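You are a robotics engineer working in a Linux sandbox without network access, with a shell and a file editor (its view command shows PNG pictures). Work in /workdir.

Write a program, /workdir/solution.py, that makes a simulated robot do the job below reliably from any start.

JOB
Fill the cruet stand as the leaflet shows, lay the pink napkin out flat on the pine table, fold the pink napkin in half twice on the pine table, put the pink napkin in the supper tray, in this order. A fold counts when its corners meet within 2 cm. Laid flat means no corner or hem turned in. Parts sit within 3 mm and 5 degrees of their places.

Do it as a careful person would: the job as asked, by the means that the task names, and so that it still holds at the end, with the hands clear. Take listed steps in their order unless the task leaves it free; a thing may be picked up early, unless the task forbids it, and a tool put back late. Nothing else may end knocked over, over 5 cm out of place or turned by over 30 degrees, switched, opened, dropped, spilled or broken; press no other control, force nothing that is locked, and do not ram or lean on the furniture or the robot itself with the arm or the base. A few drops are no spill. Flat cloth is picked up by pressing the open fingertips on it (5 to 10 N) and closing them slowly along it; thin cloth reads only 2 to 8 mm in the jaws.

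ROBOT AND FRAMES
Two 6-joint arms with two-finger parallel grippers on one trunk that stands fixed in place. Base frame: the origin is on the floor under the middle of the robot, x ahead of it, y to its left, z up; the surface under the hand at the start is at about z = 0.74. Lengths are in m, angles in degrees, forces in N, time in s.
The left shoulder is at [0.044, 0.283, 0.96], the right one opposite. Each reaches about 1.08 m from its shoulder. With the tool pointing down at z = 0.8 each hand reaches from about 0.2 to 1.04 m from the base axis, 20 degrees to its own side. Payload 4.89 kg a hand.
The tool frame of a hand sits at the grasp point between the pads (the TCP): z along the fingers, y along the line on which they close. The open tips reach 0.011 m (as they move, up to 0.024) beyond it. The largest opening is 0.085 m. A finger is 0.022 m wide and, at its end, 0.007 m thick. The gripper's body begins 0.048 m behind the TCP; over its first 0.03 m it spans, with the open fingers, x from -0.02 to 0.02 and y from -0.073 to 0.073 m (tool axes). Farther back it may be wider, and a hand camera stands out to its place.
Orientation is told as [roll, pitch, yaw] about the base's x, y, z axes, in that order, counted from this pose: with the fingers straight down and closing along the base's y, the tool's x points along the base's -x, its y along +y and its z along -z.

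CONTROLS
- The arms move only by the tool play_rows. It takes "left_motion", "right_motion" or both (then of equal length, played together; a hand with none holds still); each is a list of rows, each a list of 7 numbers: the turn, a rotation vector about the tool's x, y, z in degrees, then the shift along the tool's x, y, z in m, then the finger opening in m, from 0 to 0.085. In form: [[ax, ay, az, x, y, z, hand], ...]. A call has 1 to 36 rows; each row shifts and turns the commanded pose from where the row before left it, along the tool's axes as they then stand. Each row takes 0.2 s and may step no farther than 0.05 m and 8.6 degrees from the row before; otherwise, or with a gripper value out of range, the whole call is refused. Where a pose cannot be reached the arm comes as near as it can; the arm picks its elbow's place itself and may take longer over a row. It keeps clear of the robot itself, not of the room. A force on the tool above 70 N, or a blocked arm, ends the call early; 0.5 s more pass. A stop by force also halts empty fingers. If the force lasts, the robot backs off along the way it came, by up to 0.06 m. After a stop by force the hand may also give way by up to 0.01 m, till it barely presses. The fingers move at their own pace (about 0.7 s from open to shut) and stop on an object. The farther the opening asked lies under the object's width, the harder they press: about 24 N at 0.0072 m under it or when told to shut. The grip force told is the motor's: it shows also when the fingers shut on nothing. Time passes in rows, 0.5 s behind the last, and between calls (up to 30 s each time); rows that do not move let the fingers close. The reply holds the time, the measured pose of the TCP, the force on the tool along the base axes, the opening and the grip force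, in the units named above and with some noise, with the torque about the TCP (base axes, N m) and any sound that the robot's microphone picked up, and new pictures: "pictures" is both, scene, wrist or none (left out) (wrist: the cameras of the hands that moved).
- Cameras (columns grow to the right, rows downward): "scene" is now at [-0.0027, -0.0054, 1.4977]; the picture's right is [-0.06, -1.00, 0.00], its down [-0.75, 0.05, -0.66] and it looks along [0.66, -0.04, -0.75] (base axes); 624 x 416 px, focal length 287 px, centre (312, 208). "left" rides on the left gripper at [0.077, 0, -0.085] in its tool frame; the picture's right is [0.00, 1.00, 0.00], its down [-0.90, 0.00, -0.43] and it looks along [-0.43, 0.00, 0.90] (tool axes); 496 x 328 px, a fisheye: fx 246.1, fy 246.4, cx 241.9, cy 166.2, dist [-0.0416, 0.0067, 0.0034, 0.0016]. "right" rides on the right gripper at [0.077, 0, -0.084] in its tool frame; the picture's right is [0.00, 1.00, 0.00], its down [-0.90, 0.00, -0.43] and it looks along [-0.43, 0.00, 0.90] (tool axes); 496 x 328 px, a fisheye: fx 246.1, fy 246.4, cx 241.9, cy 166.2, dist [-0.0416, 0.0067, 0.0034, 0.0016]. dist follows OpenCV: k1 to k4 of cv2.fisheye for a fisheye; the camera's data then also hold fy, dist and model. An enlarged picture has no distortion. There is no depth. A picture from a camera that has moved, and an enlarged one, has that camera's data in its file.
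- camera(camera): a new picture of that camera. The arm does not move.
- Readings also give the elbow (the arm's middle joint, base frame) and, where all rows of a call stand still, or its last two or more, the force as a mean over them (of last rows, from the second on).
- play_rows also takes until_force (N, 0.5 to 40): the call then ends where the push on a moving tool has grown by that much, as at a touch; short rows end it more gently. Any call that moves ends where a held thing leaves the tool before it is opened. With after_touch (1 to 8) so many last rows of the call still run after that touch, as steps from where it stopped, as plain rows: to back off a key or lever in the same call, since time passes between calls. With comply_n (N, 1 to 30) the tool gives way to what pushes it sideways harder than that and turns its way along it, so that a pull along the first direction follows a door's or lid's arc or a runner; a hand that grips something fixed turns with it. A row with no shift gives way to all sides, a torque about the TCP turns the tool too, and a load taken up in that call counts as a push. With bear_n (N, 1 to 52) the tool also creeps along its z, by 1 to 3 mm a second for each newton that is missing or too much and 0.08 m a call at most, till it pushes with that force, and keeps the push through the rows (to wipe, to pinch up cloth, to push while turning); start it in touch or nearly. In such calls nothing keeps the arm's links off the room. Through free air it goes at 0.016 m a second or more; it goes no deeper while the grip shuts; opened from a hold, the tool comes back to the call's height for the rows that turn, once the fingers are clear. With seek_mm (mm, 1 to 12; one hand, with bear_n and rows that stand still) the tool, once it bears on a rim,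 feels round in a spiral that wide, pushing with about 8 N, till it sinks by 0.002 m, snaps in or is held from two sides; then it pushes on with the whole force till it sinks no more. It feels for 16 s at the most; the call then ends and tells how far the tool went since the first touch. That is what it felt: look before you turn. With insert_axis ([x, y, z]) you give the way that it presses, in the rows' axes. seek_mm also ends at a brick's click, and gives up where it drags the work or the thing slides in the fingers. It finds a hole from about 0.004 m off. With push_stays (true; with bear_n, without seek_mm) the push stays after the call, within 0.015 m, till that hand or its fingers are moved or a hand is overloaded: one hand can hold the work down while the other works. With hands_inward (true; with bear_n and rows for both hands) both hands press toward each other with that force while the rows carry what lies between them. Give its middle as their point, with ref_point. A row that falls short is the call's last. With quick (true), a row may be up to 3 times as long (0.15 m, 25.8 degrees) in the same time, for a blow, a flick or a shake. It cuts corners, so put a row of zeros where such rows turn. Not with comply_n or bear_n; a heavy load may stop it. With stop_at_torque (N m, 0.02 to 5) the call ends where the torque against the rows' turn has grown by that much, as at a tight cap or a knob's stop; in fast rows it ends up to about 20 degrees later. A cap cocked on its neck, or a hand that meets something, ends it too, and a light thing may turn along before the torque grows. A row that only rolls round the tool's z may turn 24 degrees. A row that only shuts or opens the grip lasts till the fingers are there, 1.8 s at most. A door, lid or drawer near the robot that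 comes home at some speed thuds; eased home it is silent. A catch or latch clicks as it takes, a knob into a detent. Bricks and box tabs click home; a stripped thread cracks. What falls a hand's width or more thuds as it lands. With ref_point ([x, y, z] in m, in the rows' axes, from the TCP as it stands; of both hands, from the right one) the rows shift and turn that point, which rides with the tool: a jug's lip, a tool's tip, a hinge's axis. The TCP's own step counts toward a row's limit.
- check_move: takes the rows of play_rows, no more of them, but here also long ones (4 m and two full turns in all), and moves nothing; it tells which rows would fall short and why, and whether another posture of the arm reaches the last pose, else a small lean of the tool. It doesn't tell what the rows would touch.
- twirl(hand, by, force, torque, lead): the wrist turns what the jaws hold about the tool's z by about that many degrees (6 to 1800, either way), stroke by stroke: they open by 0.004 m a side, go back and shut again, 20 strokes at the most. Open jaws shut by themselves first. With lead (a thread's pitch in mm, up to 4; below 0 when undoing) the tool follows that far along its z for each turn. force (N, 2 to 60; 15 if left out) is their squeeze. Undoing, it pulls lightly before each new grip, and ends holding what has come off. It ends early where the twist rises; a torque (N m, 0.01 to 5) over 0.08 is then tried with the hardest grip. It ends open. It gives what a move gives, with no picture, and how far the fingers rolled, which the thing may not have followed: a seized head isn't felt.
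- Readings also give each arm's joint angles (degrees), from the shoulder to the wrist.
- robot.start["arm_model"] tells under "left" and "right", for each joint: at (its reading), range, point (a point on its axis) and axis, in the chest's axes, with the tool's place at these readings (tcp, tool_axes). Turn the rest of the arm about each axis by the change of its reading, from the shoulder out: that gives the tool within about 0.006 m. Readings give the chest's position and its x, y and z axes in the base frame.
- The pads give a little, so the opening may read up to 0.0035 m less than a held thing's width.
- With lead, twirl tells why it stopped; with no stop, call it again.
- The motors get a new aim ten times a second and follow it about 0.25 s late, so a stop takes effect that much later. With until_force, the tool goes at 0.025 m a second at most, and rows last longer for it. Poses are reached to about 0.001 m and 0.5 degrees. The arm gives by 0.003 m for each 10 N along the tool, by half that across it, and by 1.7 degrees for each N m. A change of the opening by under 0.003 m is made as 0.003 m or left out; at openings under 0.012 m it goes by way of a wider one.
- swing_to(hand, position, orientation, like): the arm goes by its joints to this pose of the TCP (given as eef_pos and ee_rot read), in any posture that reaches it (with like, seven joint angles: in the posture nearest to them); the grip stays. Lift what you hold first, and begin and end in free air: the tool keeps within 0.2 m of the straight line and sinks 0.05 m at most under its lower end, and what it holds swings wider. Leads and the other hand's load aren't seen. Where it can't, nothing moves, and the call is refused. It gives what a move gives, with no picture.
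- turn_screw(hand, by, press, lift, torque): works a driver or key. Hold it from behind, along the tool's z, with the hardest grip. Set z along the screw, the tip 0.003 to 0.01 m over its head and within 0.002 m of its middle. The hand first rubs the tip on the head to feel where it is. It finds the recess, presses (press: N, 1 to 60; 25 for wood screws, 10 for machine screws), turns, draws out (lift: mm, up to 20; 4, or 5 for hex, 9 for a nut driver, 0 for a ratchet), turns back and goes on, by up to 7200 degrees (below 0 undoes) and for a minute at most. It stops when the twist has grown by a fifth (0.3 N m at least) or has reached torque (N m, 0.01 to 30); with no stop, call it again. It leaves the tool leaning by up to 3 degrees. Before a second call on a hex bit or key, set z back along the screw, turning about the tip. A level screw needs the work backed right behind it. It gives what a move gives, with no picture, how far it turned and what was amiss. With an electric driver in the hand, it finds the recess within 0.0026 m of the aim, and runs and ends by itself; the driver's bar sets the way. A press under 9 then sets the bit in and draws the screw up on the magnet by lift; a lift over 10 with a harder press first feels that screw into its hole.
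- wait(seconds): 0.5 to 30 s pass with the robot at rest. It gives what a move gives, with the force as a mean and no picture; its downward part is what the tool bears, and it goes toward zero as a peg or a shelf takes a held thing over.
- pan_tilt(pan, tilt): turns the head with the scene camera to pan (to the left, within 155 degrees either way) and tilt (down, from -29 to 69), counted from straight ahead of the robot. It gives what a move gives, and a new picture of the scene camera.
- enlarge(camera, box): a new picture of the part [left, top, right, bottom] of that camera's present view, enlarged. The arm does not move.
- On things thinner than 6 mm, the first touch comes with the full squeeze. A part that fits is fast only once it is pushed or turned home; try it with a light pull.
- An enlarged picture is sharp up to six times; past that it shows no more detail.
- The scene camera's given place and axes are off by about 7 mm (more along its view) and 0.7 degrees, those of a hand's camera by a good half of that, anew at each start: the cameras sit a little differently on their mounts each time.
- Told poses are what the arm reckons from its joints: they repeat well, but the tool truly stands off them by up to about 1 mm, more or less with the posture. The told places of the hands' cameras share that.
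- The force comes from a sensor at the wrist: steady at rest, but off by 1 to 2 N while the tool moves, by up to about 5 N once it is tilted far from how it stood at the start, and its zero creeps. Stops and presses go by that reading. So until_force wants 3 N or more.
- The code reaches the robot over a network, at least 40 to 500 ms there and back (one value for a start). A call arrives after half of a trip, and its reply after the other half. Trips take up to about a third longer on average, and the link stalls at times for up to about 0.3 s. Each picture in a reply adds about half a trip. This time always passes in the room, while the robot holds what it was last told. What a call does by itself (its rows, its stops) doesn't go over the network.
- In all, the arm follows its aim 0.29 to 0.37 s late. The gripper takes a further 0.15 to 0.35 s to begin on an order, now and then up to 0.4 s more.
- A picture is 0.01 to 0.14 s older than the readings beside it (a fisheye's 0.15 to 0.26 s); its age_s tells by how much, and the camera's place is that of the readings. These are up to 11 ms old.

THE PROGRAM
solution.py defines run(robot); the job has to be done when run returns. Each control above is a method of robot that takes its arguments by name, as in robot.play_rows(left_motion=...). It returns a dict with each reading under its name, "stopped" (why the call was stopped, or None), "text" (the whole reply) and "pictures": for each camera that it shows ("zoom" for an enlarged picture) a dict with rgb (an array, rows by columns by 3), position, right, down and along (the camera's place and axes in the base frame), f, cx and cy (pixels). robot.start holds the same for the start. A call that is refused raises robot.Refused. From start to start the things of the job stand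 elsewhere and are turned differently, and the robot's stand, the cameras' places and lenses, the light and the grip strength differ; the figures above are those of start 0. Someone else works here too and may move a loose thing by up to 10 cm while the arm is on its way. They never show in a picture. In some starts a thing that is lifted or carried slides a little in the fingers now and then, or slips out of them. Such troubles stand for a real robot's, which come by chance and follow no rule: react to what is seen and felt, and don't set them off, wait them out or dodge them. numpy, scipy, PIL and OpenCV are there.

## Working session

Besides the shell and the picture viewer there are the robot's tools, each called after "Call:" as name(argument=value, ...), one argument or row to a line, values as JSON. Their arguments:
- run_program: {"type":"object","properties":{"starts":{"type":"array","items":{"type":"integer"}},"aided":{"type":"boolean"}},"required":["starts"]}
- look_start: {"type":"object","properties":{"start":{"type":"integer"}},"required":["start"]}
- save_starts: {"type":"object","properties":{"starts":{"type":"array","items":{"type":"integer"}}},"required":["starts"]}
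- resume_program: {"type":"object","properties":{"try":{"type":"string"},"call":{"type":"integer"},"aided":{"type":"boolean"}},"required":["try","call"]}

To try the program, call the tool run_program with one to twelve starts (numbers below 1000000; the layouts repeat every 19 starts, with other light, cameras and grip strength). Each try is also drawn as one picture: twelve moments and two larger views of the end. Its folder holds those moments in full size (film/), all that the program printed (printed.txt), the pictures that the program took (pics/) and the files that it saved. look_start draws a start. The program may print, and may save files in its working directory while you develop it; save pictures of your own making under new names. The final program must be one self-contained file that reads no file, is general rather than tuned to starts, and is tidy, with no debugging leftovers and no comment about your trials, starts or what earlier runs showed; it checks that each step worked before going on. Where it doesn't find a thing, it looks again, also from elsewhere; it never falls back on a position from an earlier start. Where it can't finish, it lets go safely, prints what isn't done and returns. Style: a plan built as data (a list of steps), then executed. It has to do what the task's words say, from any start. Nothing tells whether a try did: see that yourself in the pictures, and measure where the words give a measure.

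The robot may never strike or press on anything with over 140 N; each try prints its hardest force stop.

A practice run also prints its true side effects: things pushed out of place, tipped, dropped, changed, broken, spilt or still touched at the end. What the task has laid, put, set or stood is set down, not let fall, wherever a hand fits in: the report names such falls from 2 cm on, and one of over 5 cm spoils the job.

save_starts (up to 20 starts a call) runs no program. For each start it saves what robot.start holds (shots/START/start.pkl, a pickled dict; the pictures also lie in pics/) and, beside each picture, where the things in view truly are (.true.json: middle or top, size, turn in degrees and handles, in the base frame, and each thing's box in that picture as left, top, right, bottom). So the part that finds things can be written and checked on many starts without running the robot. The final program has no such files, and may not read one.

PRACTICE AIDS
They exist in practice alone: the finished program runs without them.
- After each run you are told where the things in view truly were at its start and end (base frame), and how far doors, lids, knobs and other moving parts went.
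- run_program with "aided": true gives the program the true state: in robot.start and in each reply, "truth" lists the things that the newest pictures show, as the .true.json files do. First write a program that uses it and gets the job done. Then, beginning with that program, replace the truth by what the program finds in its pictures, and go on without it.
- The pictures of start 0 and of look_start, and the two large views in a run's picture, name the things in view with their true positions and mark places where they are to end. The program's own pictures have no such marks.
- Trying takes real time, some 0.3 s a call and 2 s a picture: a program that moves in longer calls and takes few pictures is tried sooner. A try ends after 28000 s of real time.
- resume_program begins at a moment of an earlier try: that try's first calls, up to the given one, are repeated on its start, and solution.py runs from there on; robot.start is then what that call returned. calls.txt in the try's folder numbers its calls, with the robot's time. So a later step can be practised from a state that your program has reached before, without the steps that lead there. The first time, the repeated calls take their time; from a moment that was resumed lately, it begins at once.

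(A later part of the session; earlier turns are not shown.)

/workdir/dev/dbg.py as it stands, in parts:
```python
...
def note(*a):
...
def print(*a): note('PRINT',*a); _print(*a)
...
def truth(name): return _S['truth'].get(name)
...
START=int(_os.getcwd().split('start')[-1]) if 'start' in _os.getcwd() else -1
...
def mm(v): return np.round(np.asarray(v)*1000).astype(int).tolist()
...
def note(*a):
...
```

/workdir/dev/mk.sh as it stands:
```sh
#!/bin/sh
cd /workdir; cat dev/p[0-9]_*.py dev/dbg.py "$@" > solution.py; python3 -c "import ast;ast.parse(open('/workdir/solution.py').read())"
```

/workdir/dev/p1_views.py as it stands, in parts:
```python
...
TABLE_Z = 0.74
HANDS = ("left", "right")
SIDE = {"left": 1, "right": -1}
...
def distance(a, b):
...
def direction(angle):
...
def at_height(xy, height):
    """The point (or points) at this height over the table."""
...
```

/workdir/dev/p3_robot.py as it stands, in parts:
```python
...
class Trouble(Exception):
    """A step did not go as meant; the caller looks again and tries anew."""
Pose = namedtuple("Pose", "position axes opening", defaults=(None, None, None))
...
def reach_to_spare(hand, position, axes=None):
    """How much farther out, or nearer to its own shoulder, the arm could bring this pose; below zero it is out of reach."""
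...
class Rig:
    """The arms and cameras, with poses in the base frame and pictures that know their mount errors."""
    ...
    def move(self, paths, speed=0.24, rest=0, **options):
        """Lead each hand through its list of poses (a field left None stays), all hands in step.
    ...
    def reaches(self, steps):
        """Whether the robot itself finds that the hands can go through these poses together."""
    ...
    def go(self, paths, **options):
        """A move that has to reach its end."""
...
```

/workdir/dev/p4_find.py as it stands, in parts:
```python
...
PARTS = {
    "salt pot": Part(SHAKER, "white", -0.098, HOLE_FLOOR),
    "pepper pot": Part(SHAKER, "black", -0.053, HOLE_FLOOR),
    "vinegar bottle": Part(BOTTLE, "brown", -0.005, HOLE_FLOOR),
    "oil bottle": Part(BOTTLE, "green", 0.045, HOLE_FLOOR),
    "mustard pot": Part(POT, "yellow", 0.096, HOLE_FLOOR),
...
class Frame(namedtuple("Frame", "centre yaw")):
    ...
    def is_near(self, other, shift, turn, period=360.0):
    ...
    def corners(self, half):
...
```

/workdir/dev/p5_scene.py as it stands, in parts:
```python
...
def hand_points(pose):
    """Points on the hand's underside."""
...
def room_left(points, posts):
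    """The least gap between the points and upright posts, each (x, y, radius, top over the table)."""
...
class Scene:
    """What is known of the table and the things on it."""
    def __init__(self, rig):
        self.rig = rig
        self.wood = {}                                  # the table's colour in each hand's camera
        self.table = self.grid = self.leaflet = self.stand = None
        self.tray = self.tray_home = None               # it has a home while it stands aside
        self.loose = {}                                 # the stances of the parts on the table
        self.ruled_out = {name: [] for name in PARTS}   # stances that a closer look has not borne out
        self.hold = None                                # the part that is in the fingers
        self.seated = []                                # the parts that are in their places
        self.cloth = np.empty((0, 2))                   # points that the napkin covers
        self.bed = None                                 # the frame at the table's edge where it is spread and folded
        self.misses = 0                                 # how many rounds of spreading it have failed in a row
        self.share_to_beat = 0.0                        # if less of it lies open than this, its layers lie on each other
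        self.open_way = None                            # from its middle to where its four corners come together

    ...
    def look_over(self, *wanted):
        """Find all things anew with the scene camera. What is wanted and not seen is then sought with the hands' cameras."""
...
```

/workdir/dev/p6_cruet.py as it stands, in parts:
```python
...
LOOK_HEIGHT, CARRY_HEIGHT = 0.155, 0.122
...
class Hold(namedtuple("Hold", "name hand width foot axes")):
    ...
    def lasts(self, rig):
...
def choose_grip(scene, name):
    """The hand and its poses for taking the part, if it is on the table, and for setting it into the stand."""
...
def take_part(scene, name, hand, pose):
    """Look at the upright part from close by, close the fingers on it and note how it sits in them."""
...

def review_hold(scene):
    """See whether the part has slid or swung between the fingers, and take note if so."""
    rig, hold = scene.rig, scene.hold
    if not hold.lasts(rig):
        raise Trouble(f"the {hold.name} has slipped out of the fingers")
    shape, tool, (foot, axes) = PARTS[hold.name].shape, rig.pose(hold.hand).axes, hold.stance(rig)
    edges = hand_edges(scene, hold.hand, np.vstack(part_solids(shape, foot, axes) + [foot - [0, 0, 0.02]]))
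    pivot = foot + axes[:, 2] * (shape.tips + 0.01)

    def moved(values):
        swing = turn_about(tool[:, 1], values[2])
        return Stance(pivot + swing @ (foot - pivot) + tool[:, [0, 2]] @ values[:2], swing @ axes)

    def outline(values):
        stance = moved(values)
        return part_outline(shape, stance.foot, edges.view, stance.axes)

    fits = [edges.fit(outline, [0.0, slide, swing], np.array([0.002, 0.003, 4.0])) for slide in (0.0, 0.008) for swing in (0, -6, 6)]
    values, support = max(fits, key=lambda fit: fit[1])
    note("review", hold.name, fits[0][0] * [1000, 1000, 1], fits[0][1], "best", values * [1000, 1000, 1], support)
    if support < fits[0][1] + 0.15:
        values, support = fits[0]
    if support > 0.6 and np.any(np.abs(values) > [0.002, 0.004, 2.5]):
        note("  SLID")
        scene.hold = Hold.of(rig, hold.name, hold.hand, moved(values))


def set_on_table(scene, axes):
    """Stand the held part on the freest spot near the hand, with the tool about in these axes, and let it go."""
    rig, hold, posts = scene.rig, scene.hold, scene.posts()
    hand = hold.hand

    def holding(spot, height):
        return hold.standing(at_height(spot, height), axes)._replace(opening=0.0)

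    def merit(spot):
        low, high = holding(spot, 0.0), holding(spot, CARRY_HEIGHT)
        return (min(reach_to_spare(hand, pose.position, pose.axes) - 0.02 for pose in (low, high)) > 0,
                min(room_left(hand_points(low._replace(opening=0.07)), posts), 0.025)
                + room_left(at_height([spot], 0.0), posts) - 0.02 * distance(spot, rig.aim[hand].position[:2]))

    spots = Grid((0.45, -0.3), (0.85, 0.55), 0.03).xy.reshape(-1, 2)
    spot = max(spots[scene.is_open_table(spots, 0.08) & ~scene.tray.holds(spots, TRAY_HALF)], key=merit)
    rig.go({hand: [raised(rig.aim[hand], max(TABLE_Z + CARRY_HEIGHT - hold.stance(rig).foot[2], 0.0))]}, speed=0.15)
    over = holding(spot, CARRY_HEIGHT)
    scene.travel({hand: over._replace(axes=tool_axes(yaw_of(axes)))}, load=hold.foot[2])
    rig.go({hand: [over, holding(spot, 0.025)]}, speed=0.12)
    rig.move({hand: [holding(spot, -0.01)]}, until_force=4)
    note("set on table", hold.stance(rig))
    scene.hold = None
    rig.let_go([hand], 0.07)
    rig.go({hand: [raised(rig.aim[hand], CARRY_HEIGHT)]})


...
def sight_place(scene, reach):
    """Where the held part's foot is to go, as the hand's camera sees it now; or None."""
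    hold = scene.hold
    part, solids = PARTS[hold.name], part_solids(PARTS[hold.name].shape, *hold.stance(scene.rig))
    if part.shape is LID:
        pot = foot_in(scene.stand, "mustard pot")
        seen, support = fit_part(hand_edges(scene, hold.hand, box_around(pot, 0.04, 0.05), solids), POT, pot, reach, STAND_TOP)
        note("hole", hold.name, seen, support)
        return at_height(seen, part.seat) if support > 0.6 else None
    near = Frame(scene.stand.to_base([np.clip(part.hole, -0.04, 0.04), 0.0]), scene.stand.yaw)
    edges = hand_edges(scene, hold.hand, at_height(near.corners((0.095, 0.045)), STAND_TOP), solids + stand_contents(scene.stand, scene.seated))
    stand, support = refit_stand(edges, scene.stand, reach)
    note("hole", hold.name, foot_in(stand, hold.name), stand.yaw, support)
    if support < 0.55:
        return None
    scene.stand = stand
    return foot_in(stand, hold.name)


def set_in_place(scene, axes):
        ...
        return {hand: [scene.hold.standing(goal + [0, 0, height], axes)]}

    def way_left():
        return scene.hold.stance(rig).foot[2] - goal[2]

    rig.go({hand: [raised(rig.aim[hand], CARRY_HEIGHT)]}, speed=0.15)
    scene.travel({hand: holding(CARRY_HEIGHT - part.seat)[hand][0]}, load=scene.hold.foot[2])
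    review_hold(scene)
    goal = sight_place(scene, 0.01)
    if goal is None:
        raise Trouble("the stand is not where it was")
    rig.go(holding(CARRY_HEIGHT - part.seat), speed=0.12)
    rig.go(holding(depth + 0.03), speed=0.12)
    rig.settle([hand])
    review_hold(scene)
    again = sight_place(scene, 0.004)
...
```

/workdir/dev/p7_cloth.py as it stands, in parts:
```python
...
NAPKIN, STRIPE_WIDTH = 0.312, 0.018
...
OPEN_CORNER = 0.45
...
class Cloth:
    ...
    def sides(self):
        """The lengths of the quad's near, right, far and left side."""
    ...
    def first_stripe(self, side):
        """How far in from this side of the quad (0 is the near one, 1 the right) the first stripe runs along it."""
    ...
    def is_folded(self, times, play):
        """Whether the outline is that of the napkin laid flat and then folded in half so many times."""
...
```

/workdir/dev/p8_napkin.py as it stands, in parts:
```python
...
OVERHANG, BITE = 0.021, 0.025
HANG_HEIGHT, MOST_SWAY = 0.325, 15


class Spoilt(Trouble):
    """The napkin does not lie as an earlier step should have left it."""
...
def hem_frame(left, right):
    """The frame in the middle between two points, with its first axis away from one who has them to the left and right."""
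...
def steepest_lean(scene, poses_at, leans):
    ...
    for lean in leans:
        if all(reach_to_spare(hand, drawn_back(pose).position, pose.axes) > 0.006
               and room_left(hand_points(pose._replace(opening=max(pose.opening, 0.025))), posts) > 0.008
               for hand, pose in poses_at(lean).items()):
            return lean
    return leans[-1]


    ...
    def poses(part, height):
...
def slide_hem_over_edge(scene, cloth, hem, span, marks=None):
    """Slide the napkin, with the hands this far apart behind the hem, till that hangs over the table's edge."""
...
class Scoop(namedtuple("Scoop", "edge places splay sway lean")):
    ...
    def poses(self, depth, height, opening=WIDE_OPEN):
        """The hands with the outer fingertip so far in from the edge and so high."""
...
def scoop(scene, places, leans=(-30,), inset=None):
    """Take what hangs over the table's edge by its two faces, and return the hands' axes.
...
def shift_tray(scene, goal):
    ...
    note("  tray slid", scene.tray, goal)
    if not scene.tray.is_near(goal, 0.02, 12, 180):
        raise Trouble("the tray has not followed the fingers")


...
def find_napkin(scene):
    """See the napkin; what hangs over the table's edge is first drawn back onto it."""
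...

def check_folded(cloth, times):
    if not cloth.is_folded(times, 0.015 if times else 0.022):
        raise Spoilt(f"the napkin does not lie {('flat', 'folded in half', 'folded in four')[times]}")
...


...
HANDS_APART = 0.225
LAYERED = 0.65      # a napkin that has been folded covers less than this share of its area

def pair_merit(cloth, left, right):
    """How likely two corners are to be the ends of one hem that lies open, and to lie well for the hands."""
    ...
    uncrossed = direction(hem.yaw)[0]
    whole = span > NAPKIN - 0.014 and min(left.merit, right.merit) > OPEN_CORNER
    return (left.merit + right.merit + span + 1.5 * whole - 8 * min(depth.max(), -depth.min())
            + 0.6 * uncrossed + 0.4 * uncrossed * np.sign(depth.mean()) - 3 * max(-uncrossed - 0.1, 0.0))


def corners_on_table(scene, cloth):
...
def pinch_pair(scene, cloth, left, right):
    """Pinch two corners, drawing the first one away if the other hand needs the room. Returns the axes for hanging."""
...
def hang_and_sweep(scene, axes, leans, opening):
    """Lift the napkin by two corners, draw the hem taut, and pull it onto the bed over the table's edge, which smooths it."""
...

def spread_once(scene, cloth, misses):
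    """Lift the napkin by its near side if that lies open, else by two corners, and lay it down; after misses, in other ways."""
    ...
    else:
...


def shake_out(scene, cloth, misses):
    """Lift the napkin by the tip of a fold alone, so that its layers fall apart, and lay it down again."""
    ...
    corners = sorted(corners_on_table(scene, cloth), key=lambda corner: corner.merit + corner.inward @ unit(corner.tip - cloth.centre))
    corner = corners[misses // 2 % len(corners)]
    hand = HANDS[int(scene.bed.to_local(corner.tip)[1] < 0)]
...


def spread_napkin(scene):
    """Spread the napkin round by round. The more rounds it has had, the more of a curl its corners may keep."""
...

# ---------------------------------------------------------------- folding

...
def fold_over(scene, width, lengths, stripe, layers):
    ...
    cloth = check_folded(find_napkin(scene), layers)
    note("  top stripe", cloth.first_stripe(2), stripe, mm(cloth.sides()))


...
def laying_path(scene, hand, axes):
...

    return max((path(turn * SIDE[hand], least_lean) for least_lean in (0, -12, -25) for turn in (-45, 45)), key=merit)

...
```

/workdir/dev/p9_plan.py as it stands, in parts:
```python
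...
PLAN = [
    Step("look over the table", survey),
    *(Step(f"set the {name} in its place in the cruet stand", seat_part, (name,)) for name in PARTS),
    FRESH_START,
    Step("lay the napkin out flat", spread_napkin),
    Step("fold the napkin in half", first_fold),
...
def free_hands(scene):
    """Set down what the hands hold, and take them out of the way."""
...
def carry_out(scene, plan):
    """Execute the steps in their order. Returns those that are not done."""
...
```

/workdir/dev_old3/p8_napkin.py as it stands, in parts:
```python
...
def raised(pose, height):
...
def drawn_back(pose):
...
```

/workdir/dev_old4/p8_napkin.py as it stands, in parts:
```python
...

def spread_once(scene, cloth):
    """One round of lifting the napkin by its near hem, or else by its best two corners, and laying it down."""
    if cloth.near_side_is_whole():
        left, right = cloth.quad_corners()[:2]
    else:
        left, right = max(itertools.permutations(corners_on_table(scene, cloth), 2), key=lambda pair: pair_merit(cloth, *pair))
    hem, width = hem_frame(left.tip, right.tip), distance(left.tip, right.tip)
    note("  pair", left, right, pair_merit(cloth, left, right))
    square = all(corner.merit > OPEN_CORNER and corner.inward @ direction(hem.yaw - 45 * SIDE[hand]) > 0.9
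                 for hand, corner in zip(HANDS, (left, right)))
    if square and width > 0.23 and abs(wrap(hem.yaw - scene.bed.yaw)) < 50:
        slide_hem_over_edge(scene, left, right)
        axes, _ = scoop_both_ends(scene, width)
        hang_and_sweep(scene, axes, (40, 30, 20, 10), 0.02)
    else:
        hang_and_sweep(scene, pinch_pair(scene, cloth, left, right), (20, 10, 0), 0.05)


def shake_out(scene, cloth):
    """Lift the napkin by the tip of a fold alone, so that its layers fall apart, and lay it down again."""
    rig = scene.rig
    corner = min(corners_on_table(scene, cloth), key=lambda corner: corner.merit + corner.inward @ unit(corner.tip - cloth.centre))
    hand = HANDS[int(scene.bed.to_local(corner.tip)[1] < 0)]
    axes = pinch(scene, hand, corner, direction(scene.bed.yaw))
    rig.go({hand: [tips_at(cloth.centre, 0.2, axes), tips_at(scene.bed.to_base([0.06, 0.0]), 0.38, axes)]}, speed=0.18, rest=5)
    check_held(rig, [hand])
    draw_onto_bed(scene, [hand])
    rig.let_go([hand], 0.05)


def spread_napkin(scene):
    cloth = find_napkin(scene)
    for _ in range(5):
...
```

```bash
cd /workdir; python3 - <<'EOF'
def sub(path, old, new):
    s=open(path).read()
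    assert s.count(old)==1, (path, old, s.count(old))
    open(path,'w').write(s.replace(old,new))
def between(path, first, last, new):
    s=open(path).read()
    assert s.count(first)==1, (first, s.count(first))
    i=s.index(first); j=s.index(last,i)
    open(path,'w').write(s[:i]+new+s[j:])
p='dev/p6_cruet.py'
between(p,'def review_hold(scene):','def set_on_table','')
sub(p,'''    review_hold(scene)
    goal = sight_place(scene, 0.01)''','''    goal = sight_place(scene, 0.01)''')
sub(p,'''    review_hold(scene)
    again =''','''    again =''')
sub(p,'''    hold = scene.hold
    part, solids = PARTS[hold.name], part_solids''','''    hold = scene.hold
    if not hold.lasts(scene.rig):
        raise Trouble(f"the {hold.name} has slipped out of the fingers")
    part, solids = PARTS[hold.name], part_solids''')
p='dev/p8_napkin.py'
sub(p,'''        if all(reach_to_spare(hand, drawn_back(pose).position, pose.axes) > 0.006
               and room_left(hand_points(pose._replace(opening=max(pose.opening, 0.025))), posts) > 0.008
               for hand, pose in poses_at(lean).items()):
            return lean
''','''        poses = {hand: pose._replace(opening=0.025) for hand, pose in poses_at(lean).items()}
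        leaving = {hand: drawn_back(pose) for hand, pose in poses.items()}
        if all(reach_to_spare(hand, leaving[hand].position, pose.axes) > 0.006 and room_left(hand_points(pose), posts) > 0.008
               for hand, pose in poses.items()) and scene.rig.reaches([poses, leaving]):
            return lean
''')
sub(p,'scene.tray.is_near(goal, 0.02, 12, 180)','scene.tray.is_near(goal, 0.025, 12, 180)')
sub(p,'0.015 if times else 0.022','0.015 if times else MOST_CURL')
sub(p,'''def check_folded(cloth, times):''','''def check_folded(cloth, times):''')
sub(p,'HANG_HEIGHT, MOST_SWAY = 0.325, 15\n','HANG_HEIGHT, MOST_SWAY = 0.325, 15\nMOST_CURL = 0.022\n')
sub(p,'''    whole = span > NAPKIN - 0.014 and min(left.merit, right.merit) > OPEN_CORNER
    return (left.merit + right.merit + span + 1.5 * whole''','''    whole = (span > NAPKIN - 0.014) * (1.2 + 0.5 * (min(left.merit, right.merit) > OPEN_CORNER))
    return (left.merit + right.merit + span + whole''')
between(p,'def spread_once(scene, cloth, misses):','def shake_out','''def widest_front(scene, cloth):
    """The frame in the middle of the near side's widest stretch that two hands can take, and the span of that."""
    fronts = [cloth.front(scene.bed.yaw + turn) for turn in sorted(range(-50, 51, 5), key=abs)]
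    front = max(fronts, key=lambda front: distance(*front) * (0.85 + 0.15 * direction(hem_frame(*front).yaw)[0]))
    return hem_frame(*front), min(distance(*front), NAPKIN - 0.056)


def spread_by_front(scene, cloth, hem, span):
    slide_hem_over_edge(scene, cloth, hem, span - 0.012)
    hang_and_sweep(scene, scoop(scene, {hand: span / 2 * SIDE[hand] for hand in HANDS}), (40, 30, 20, 10), 0.02)


def spread_by_corners(scene, cloth, choice):
    pairs = sorted(itertools.permutations(corners_on_table(scene, cloth), 2), key=lambda pair: -pair_merit(cloth, *pair))
    note("  pair", pairs[choice % len(pairs)])
    hang_and_sweep(scene, pinch_pair(scene, cloth, *pairs[choice % len(pairs)]), (20, 10, 0), 0.05)


''')
sub(p,'def shake_out(scene, cloth, misses):','def shake_out(scene, cloth, choice):')
sub(p,'corners[misses // 2 % len(corners)]','corners[choice % len(corners)]')
between(p,'def spread_napkin(scene):','# ---------------------------------------------------------------- folding','''def spread_once(scene, cloth):
    """One round: by the near side if that lies open enough, else by two corners. What has failed or brought no gain is varied."""
    share, (hem, span) = cloth.area / NAPKIN ** 2, widest_front(scene, cloth)
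    stuck, misses = share < scene.share_to_beat, scene.misses
    note("  front", hem, span, share, stuck, misses)
    scene.misses += 1
    if stuck and share < LAYERED:
        shake_out(scene, cloth, misses // 2)
        scene.share_to_beat = 0.0
    elif not stuck and span > (0.15 if share > 0.55 else 0.235) and misses % 3 < 2:
        spread_by_front(scene, cloth, hem, span)
        scene.share_to_beat = min(share + 0.02, NEARLY_FLAT)
    else:
        spread_by_corners(scene, cloth, misses // 3)
        scene.share_to_beat = min(share + 0.02, LAYERED)
    scene.misses = 0


def spread_napkin(scene):
    """Spread the napkin round by round. A slight curl of a corner passes only once more rounds have not taken it out."""
    play = 0.014
    for _ in range(9):
        cloth = find_napkin(scene)
        if cloth.is_folded(0, play):
            return
        if cloth.is_folded(0, MOST_CURL):
            play = min(play + 0.003, MOST_CURL)
        spread_once(scene, cloth)
    raise Trouble("the napkin does not lie flat")


''')
sub(p,'LAYERED = 0.65      # a napkin that has been folded covers less than this share of its area','LAYERED, NEARLY_FLAT = 0.65, 0.96       # shares of the napkin\'s area that lie open')
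sub(p,'''    note("  top stripe", cloth.first_stripe(2), stripe, mm(cloth.sides()))
''','''    note("  top stripe", cloth.first_stripe(2), stripe, mm(cloth.sides()), cloth.sides()[1::2].sum() - np.mean(lengths))
    if max(cloth.sides()[1::2].sum() - np.mean(lengths), abs(cloth.first_stripe(2) - stripe)) > 0.02:
        raise Spoilt("the corners of the fold do not meet")
''')
sub(p,'for turn in (-45, 45)), key=merit)','for turn in (45, -45)), key=merit)')
sub('dev/p5_scene.py','# if less of it lies open than this, its layers lie on each other','# if less of it lies open than this, the last round brought no gain')
EOF
sed -i 's/^TRIES=3/TRIES=4/' dev/dbg.py
cat > dev/x13.py <<'EOF'
# drop a part so that it falls over, then go on with the plan
def _run(robot):
    scene=Scene(Rig(robot)); rig=scene.rig
    carry_out(scene,PLAN[:1])
    name=list(PARTS)[START%6]
    hand,taking,seating=choose_grip(scene,name)
    take_part(scene,name,hand,taking)
    rig.go({hand:[raised(rig.aim[hand],CARRY_HEIGHT)]},speed=0.15)
    a=rig.aim[hand].position
    goal=at_height(seating.position,a[2]-TABLE_Z)
    rig.move({hand:[Pose(a+0.15*(goal-a)),Pose(a+0.6*(goal-a),None,0.07)]})
    scene.hold=None; note('DROPPED',name)
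    free_hands(scene); scene.look_over('stand','tray')
    note('truth',truth(name))
    print(carry_out(scene,PLAN[1:7]))
    free_hands(scene)
EOF
sh dev/mk.sh dev/x13.py; python3 dev/names.py
```

```text
unused: ['__doc__', 'jaws', 'snapshot']
unused methods: []
```

Call:
run_program(
  starts=[6,13,2,3,4,11],
  aided=true,
)

```text
start 6: the program ran to its end; ended at 59 s after 32 calls; force stops 0; side effects: none; picture: runs/048_start6/film.png
truly, at the start (base frame, m): cruet stand middle [0.635, 0.605, 0.779], turned -177.0 degrees; salt pot middle [0.622, 0.341, 0.773], turned 23.0 degrees; pepper pot middle [0.533, 0.337, 0.773], turned -124.0 degrees; vinegar bottle middle [0.748, 0.352, 0.789], turned -137.0 degrees; oil bottle middle [0.49, 0.405, 0.789], turned -150.0 degrees; mustard pot middle [0.595, 0.198, 0.761], turned -23.0 degrees; mustard lid middle [0.804, 0.514, 0.753], turned 21.0 degrees; pink napkin middle [0.563, 0.046, 0.757], its own corners [[0.566, 0.133, 0.741], [0.643, 0.051, 0.741], [0.529, -0.07, 0.741], [0.421, 0.07, 0.741]], 31% lying open; pine table top [0.75, 0.08, 0.74], turned -90.0 degrees; supper tray top [0.627, -0.288, 0.744], turned -67.0 degrees; supper tray middle [0.627, -0.288, 0.749], turned -67.0 degrees
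truly, at the end (base frame, m): cruet stand middle [0.635, 0.605, 0.779], turned -177.0 degrees; salt pot middle [0.622, 0.341, 0.774], turned 28.0 degrees; pepper pot middle [0.533, 0.337, 0.773], turned -124.0 degrees; vinegar bottle middle [0.748, 0.352, 0.789], turned -137.0 degrees; oil bottle middle [0.49, 0.405, 0.789], turned -150.0 degrees; mustard pot middle [0.595, 0.198, 0.761], turned -23.0 degrees; mustard lid middle [0.804, 0.514, 0.753], turned 21.0 degrees; pink napkin middle [0.563, 0.046, 0.757], its own corners [[0.566, 0.133, 0.741], [0.643, 0.051, 0.741], [0.529, -0.07, 0.741], [0.421, 0.07, 0.741]], 31% lying open; pine table top [0.75, 0.08, 0.74], turned -90.0 degrees; supper tray top [0.627, -0.288, 0.744], turned -67.0 degrees; cruet leaflet middle [0.997, 0.334, 0.873], turned -90.0 degrees
CRASH

start 13: the program ran to its end; ended at 359 s after 189 calls; force stops 0; side effects: none; picture: runs/048_start13/film.png
truly, at the start (base frame, m): cruet stand middle [0.74, 0.368, 0.779], turned 32.0 degrees; salt pot middle [0.658, 0.21, 0.773], turned -3.0 degrees; pepper pot middle [0.473, 0.244, 0.773], turned -36.0 degrees; vinegar bottle middle [0.572, 0.472, 0.789], turned -13.0 degrees; oil bottle middle [0.463, 0.382, 0.789], turned -51.0 degrees; mustard pot middle [0.466, 0.123, 0.761], turned 125.0 degrees; mustard lid middle [0.572, 0.126, 0.753], turned 80.0 degrees; pink napkin middle [0.629, -0.057, 0.759], its own corners [[0.625, 0.011, 0.746], [0.701, -0.057, 0.741], [0.617, -0.174, 0.741], [0.5, -0.049, 0.741]], 27% lying open; pine table top [0.75, -0.07, 0.74], turned -90.0 degrees; supper tray top [0.714, -0.387, 0.744], turned -94.0 degrees; supper tray middle [0.714, -0.387, 0.749], turned -94.0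 degrees; cruet leaflet middle [0.904, 0.001, 0.873], turned -78.0 degrees
truly, at the end (base frame, m): cruet stand middle [0.74, 0.368, 0.779], turned 32.0 degrees; salt pot middle [0.658, 0.314, 0.781], turned -4.0 degrees; pepper pot middle [0.603, 0.299, 0.773], turned -36.0 degrees; vinegar bottle middle [0.572, 0.472, 0.789], turned -13.0 degrees; oil bottle middle [0.463, 0.382, 0.789], turned -51.0 degrees; mustard pot middle [0.466, 0.123, 0.761], turned 125.0 degrees; mustard lid middle [0.572, 0.126, 0.753], turned 80.0 degrees; pink napkin middle [0.629, -0.057, 0.759], its own corners [[0.625, 0.011, 0.746], [0.701, -0.057, 0.741], [0.617, -0.174, 0.741], [0.5, -0.049, 0.741]], 27% lying open; pine table top [0.75, -0.07, 0.74], turned -90.0 degrees; supper tray top [0.714, -0.387, 0.744], turned -94.0 degrees
Could not look over the table: the pepper pot is nowhere to be seen.
Could not set the pepper pot in its place in the cruet stand: the pepper pot is nowhere to be seen.
Could not set the pepper pot in its place in the cruet stand: the pepper pot is nowhere to be seen.
Could not set the pepper pot in its place in the cruet stand: the pepper pot is nowhere to be seen.
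Could not set the pepper pot in its place in the cruet stand: the pepper pot is nowhere to be seen.
[Step(words='set the pepper pot in its place in the cruet stand', action=<function seat_part at 0x7fa1bb7dbf60>, arguments=('pepper pot',)), Step(words='set the vinegar bottle in its place in the cruet stand', action=<function seat_part at 0x7fa1bb7dbf60>, arguments=('vinegar bottle',)), Step(words='set the oil bottle in its place in the cruet stand', action=<function seat_part at 0x7fa1bb7dbf60>, arguments=('oil bottle',)), Step(words='set the mustard pot in its place in the cruet stand', action=<function seat_part at 0x7fa1bb7dbf60>, arguments=('mustard pot',)), Step(words='set the mustard lid in its place in the cruet stand', action=<function seat_part at 0x7fa1bb7dbf60>, arguments=('mustard lid',))]

start 2: the program ran to its end; ended at 280 s after 177 calls; force stops 0; side effects: none; picture: runs/048_start2/film.png
truly, at the start (base frame, m): cruet stand middle [0.713, 0.416, 0.779], turned 89.0 degrees; salt pot middle [0.601, 0.253, 0.773], turned -48.0 degrees; pepper pot middle [0.54, 0.557, 0.773], turned -32.0 degrees; vinegar bottle middle [0.464, 0.532, 0.789], turned -45.0 degrees; oil bottle middle [0.411, 0.429, 0.789], turned -55.0 degrees; mustard pot middle [0.421, 0.288, 0.761], turned 2.0 degrees; mustard lid middle [0.605, 0.428, 0.753], turned -136.0 degrees; pink napkin middle [0.521, 0.106, 0.76], its own corners [[0.561, 0.167, 0.741], [0.575, 0.04, 0.743], [0.431, 0.024, 0.741], [0.403, 0.149, 0.741]], 25% lying open; pine table top [0.7, 0.08, 0.74], turned -90.0 degrees; supper tray top [0.681, -0.297, 0.744], turned -73.0 degrees; supper tray middle [0.681, -0.297, 0.749], turned -73.0 degrees
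truly, at the end (base frame, m): cruet stand middle [0.713, 0.416, 0.779], turned 89.0 degrees; salt pot middle [0.713, 0.317, 0.781], turned -48.0 degrees; pepper pot middle [0.715, 0.363, 0.781], turned -100.0 degrees; vinegar bottle middle [0.522, 0.439, 0.758], turned -37.0 degrees; oil bottle middle [0.411, 0.429, 0.789], turned -55.0 degrees; mustard pot middle [0.421, 0.288, 0.761], turned 2.0 degrees; mustard lid middle [0.605, 0.428, 0.753], turned -136.0 degrees; pink napkin middle [0.521, 0.106, 0.76], its own corners [[0.561, 0.167, 0.741], [0.575, 0.04, 0.743], [0.431, 0.024, 0.741], [0.403, 0.149, 0.741]], 25% lying open; pine table top [0.7, 0.08, 0.74], turned -90.0 degrees; supper tray top [0.681, -0.297, 0.744], turned -73.0 degrees
Could not set the vinegar bottle in its place in the cruet stand: the vinegar bottle is nowhere to be seen.
Could not set the vinegar bottle in its place in the cruet stand: the vinegar bottle is nowhere to be seen.
Could not set the vinegar bottle in its place in the cruet stand: the vinegar bottle is nowhere to be seen.
Could not set the vinegar bottle in its place in the cruet stand: the vinegar bottle is nowhere to be seen.
[Step(words='set the vinegar bottle in its place in the cruet stand', action=<function seat_part at 0x7f193b1d3f60>, arguments=('vinegar bottle',)), Step(words='set the oil bottle in its place in the cruet stand', action=<function seat_part at 0x7f193b1d3f60>, arguments=('oil bottle',)), Step(words='set the mustard pot in its place in the cruet stand', action=<function seat_part at 0x7f193b1d3f60>, arguments=('mustard pot',)), Step(words='set the mustard lid in its place in the cruet stand', action=<function seat_part at 0x7f193b1d3f60>, arguments=('mustard lid',))]

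start 3: the program ran to its end; ended at 231 s after 135 calls; force stops 0; side effects: cruet oil is still touched; picture: runs/048_start3/film.png
truly, at the start (base frame, m): cruet stand middle [0.678, 0.243, 0.779], turned -39.0 degrees; salt pot middle [0.854, 0.368, 0.773], turned -83.0 degrees; pepper pot middle [0.689, 0.415, 0.773], turned 114.0 degrees; vinegar bottle middle [0.779, 0.458, 0.789], turned 138.0 degrees; oil bottle middle [0.543, 0.388, 0.789], turned -88.0 degrees; mustard pot middle [0.509, 0.248, 0.761], turned -17.0 degrees; mustard lid middle [0.605, 0.483, 0.753], turned 15.0 degrees; pink napkin middle [0.675, -0.011, 0.758], its own corners [[0.689, 0.09, 0.741], [0.753, -0.003, 0.741], [0.625, -0.128, 0.741], [0.542, -0.003, 0.741]], 27% lying open; pine table top [0.8, 0.03, 0.74], turned -90.0 degrees; supper tray top [0.765, -0.349, 0.744], turned -72.0 degrees; supper tray middle [0.765, -0.349, 0.749], turned -72.0 degrees
truly, at the end (base frame, m): cruet stand middle [0.678, 0.243, 0.779], turned -39.0 degrees; salt pot middle [0.6, 0.303, 0.781], turned -83.0 degrees; pepper pot middle [0.634, 0.274, 0.781], turned 64.0 degrees; vinegar bottle middle [0.671, 0.245, 0.797], turned -171.0 degrees; oil bottle middle [0.543, 0.519, 0.904], turned 63.0 degrees; mustard pot middle [0.509, 0.248, 0.761], turned -17.0 degrees; mustard lid middle [0.605, 0.483, 0.753], turned 15.0 degrees; pink napkin middle [0.675, -0.011, 0.758], its own corners [[0.689, 0.09, 0.741], [0.753, -0.003, 0.741], [0.625, -0.128, 0.741], [0.542, -0.003, 0.741]], 27% lying open; pine table top [0.8, 0.03, 0.74], turned -90.0 degrees; supper tray top [0.765, -0.349, 0.744], turned -72.0 degrees
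Could not set the vinegar bottle in its place in the cruet stand: the vinegar bottle is not where it was.
Could not set the oil bottle in its place in the cruet stand: stopped in row 7 (left hand): the arm was blocked (forearm on something outside); the commanded pose is now the measured one.
Could not set the oil bottle in its place in the cruet stand: stopped in row 7 (left hand): the arm was blocked (forearm on something outside); the commanded pose is now the measured one.
Could not set the oil bottle in its place in the cruet stand: stopped in row 6 (left hand): the arm was blocked (forearm on something outside); the commanded pose is now the measured one.
Could not set the oil bottle in its place in the cruet stand: stopped in row 6 (left hand): the arm was blocked (forearm on something outside); the commanded pose is now the measured one.
[Step(words='set the oil bottle in its place in the cruet stand', action=<function seat_part at 0x7f4ea6e3bf60>, arguments=('oil bottle',)), Step(words='set the mustard pot in its place in the cruet stand', action=<function seat_part at 0x7f4ea6e3bf60>, arguments=('mustard pot',)), Step(words='set the mustard lid in its place in the cruet stand', action=<function seat_part at 0x7f4ea6e3bf60>, arguments=('mustard lid',))]
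CRASH

start 4: the program ran to its end; ended at 49 s after 25 calls; force stops 0; side effects: none; picture: runs/048_start4/film.png
truly, at the start (base frame, m): cruet stand middle [0.784, 0.389, 0.779], turned -109.0 degrees; salt pot middle [0.591, 0.169, 0.773], turned -102.0 degrees; pepper pot middle [0.583, 0.302, 0.773], turned 34.0 degrees; vinegar bottle middle [0.543, 0.388, 0.789], turned -69.0 degrees; oil bottle middle [0.605, 0.377, 0.789], turned 178.0 degrees; mustard pot middle [0.623, 0.569, 0.761], turned 112.0 degrees; mustard lid middle [0.455, 0.445, 0.753], turned -162.0 degrees; pink napkin middle [0.556, 0.035, 0.76], its own corners [[0.59, 0.12, 0.741], [0.626, 0.009, 0.741], [0.524, -0.072, 0.741], [0.423, 0.09, 0.741]], 30% lying open; pine table top [0.75, 0.03, 0.74], turned -90.0 degrees; supper tray top [0.707, -0.247, 0.744], turned -99.0 degrees; supper tray middle [0.707, -0.247, 0.749], turned -99.0 degrees
truly, at the end (base frame, m): cruet stand middle [0.784, 0.389, 0.779], turned -109.0 degrees; salt pot middle [0.591, 0.169, 0.773], turned -102.0 degrees; pepper pot middle [0.583, 0.302, 0.773], turned 34.0 degrees; vinegar bottle middle [0.543, 0.388, 0.789], turned -69.0 degrees; oil bottle middle [0.605, 0.377, 0.789], turned 178.0 degrees; mustard pot middle [0.623, 0.569, 0.761], turned 112.0 degrees; mustard lid middle [0.455, 0.445, 0.753], turned -162.0 degrees; pink napkin middle [0.556, 0.035, 0.76], its own corners [[0.59, 0.12, 0.741], [0.626, 0.009, 0.741], [0.524, -0.072, 0.741], [0.423, 0.09, 0.741]], 30% lying open; pine table top [0.75, 0.03, 0.74], turned -90.0 degrees; supper tray top [0.707, -0.247, 0.744], turned -99.0 degrees
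CRASH

start 11: the program ran to its end; ended at 282 s after 179 calls; force stops 0; side effects: none; picture: runs/048_start11/film.png
truly, at the start (base frame, m): cruet stand middle [0.73, 0.506, 0.779], turned 11.0 degrees; salt pot middle [0.561, 0.293, 0.773], turned 1.0 degrees; pepper pot middle [0.511, 0.41, 0.773], turned -54.0 degrees; vinegar bottle middle [0.501, 0.172, 0.789], turned 53.0 degrees; oil bottle middle [0.502, 0.473, 0.789], turned -106.0 degrees; mustard pot middle [0.772, 0.365, 0.761], turned 79.0 degrees; mustard lid middle [0.595, 0.13, 0.753], turned 17.0 degrees; pink napkin middle [0.678, 0.022, 0.758], its own corners [[0.676, 0.105, 0.741], [0.752, 0.014, 0.741], [0.7, -0.103, 0.741], [0.538, 0.028, 0.741]], 29% lying open; pine table top [0.8, 0.03, 0.74], turned -90.0 degrees; supper tray top [0.69, -0.359, 0.744], turned -109.0 degrees
truly, at the end (base frame, m): cruet stand middle [0.73, 0.505, 0.779], turned 10.0 degrees; salt pot middle [0.634, 0.484, 0.781], turned 1.0 degrees; pepper pot middle [0.678, 0.492, 0.781], turned -94.0 degrees; vinegar bottle middle [0.726, 0.501, 0.797], turned -15.0 degrees; oil bottle middle [0.774, 0.51, 0.797], turned -136.0 degrees; mustard pot middle [0.824, 0.519, 0.769], turned 78.0 degrees; mustard lid middle [0.824, 0.519, 0.796], turned 31.0 degrees; pink napkin middle [0.678, 0.022, 0.758], its own corners [[0.676, 0.105, 0.741], [0.752, 0.014, 0.741], [0.7, -0.103, 0.741], [0.538, 0.028, 0.741]], 29% lying open; pine table top [0.8, 0.03, 0.74], turned -90.0 degrees; supper tray top [0.69, -0.359, 0.744], turned -109.0 degrees
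[]
```

```bash
cd /workdir; ls; ls dev; wc -l dev/p*.py; ls runs | tail -12
```

```text
dev
dev_old1
dev_old2
dev_old3
dev_old4
pics
runs
shots
solution.py
start0
tmp
dbg.py
ds.py
dv.py
e1.py
e10.py
e11.py
e12.py
e2.py
e3.py
e4.py
e5.py
e6.py
e7.py
e8.py
e9.py
lay.py
lg.sh
mk.sh
mont.py
names.py
p1_views.py
p2_calib.py
p3_robot.py
p4_find.py
p5_scene.py
p6_cruet.py
p7_cloth.py
p8_napkin.py
p9_plan.py
room.py
x1.py
x10.py
x11.py
x12.py
x13.py
x2.py
x3.py
x4.py
x5.py
x6.py
x7.py
x8.py
x9.py
xl2.py
xlib.py
xr.py
   161 dev/p1_views.py
    86 dev/p2_calib.py
   215 dev/p3_robot.py
   472 dev/p4_find.py
   240 dev/p5_scene.py
   268 dev/p6_cruet.py
   173 dev/p7_cloth.py
   627 dev/p8_napkin.py
    66 dev/p9_plan.py
  2308 total
047_start0
047_start1
047_start12
047_start16
047_start17
047_start5
048_start11
048_start13
048_start2
048_start3
048_start4
048_start6
```

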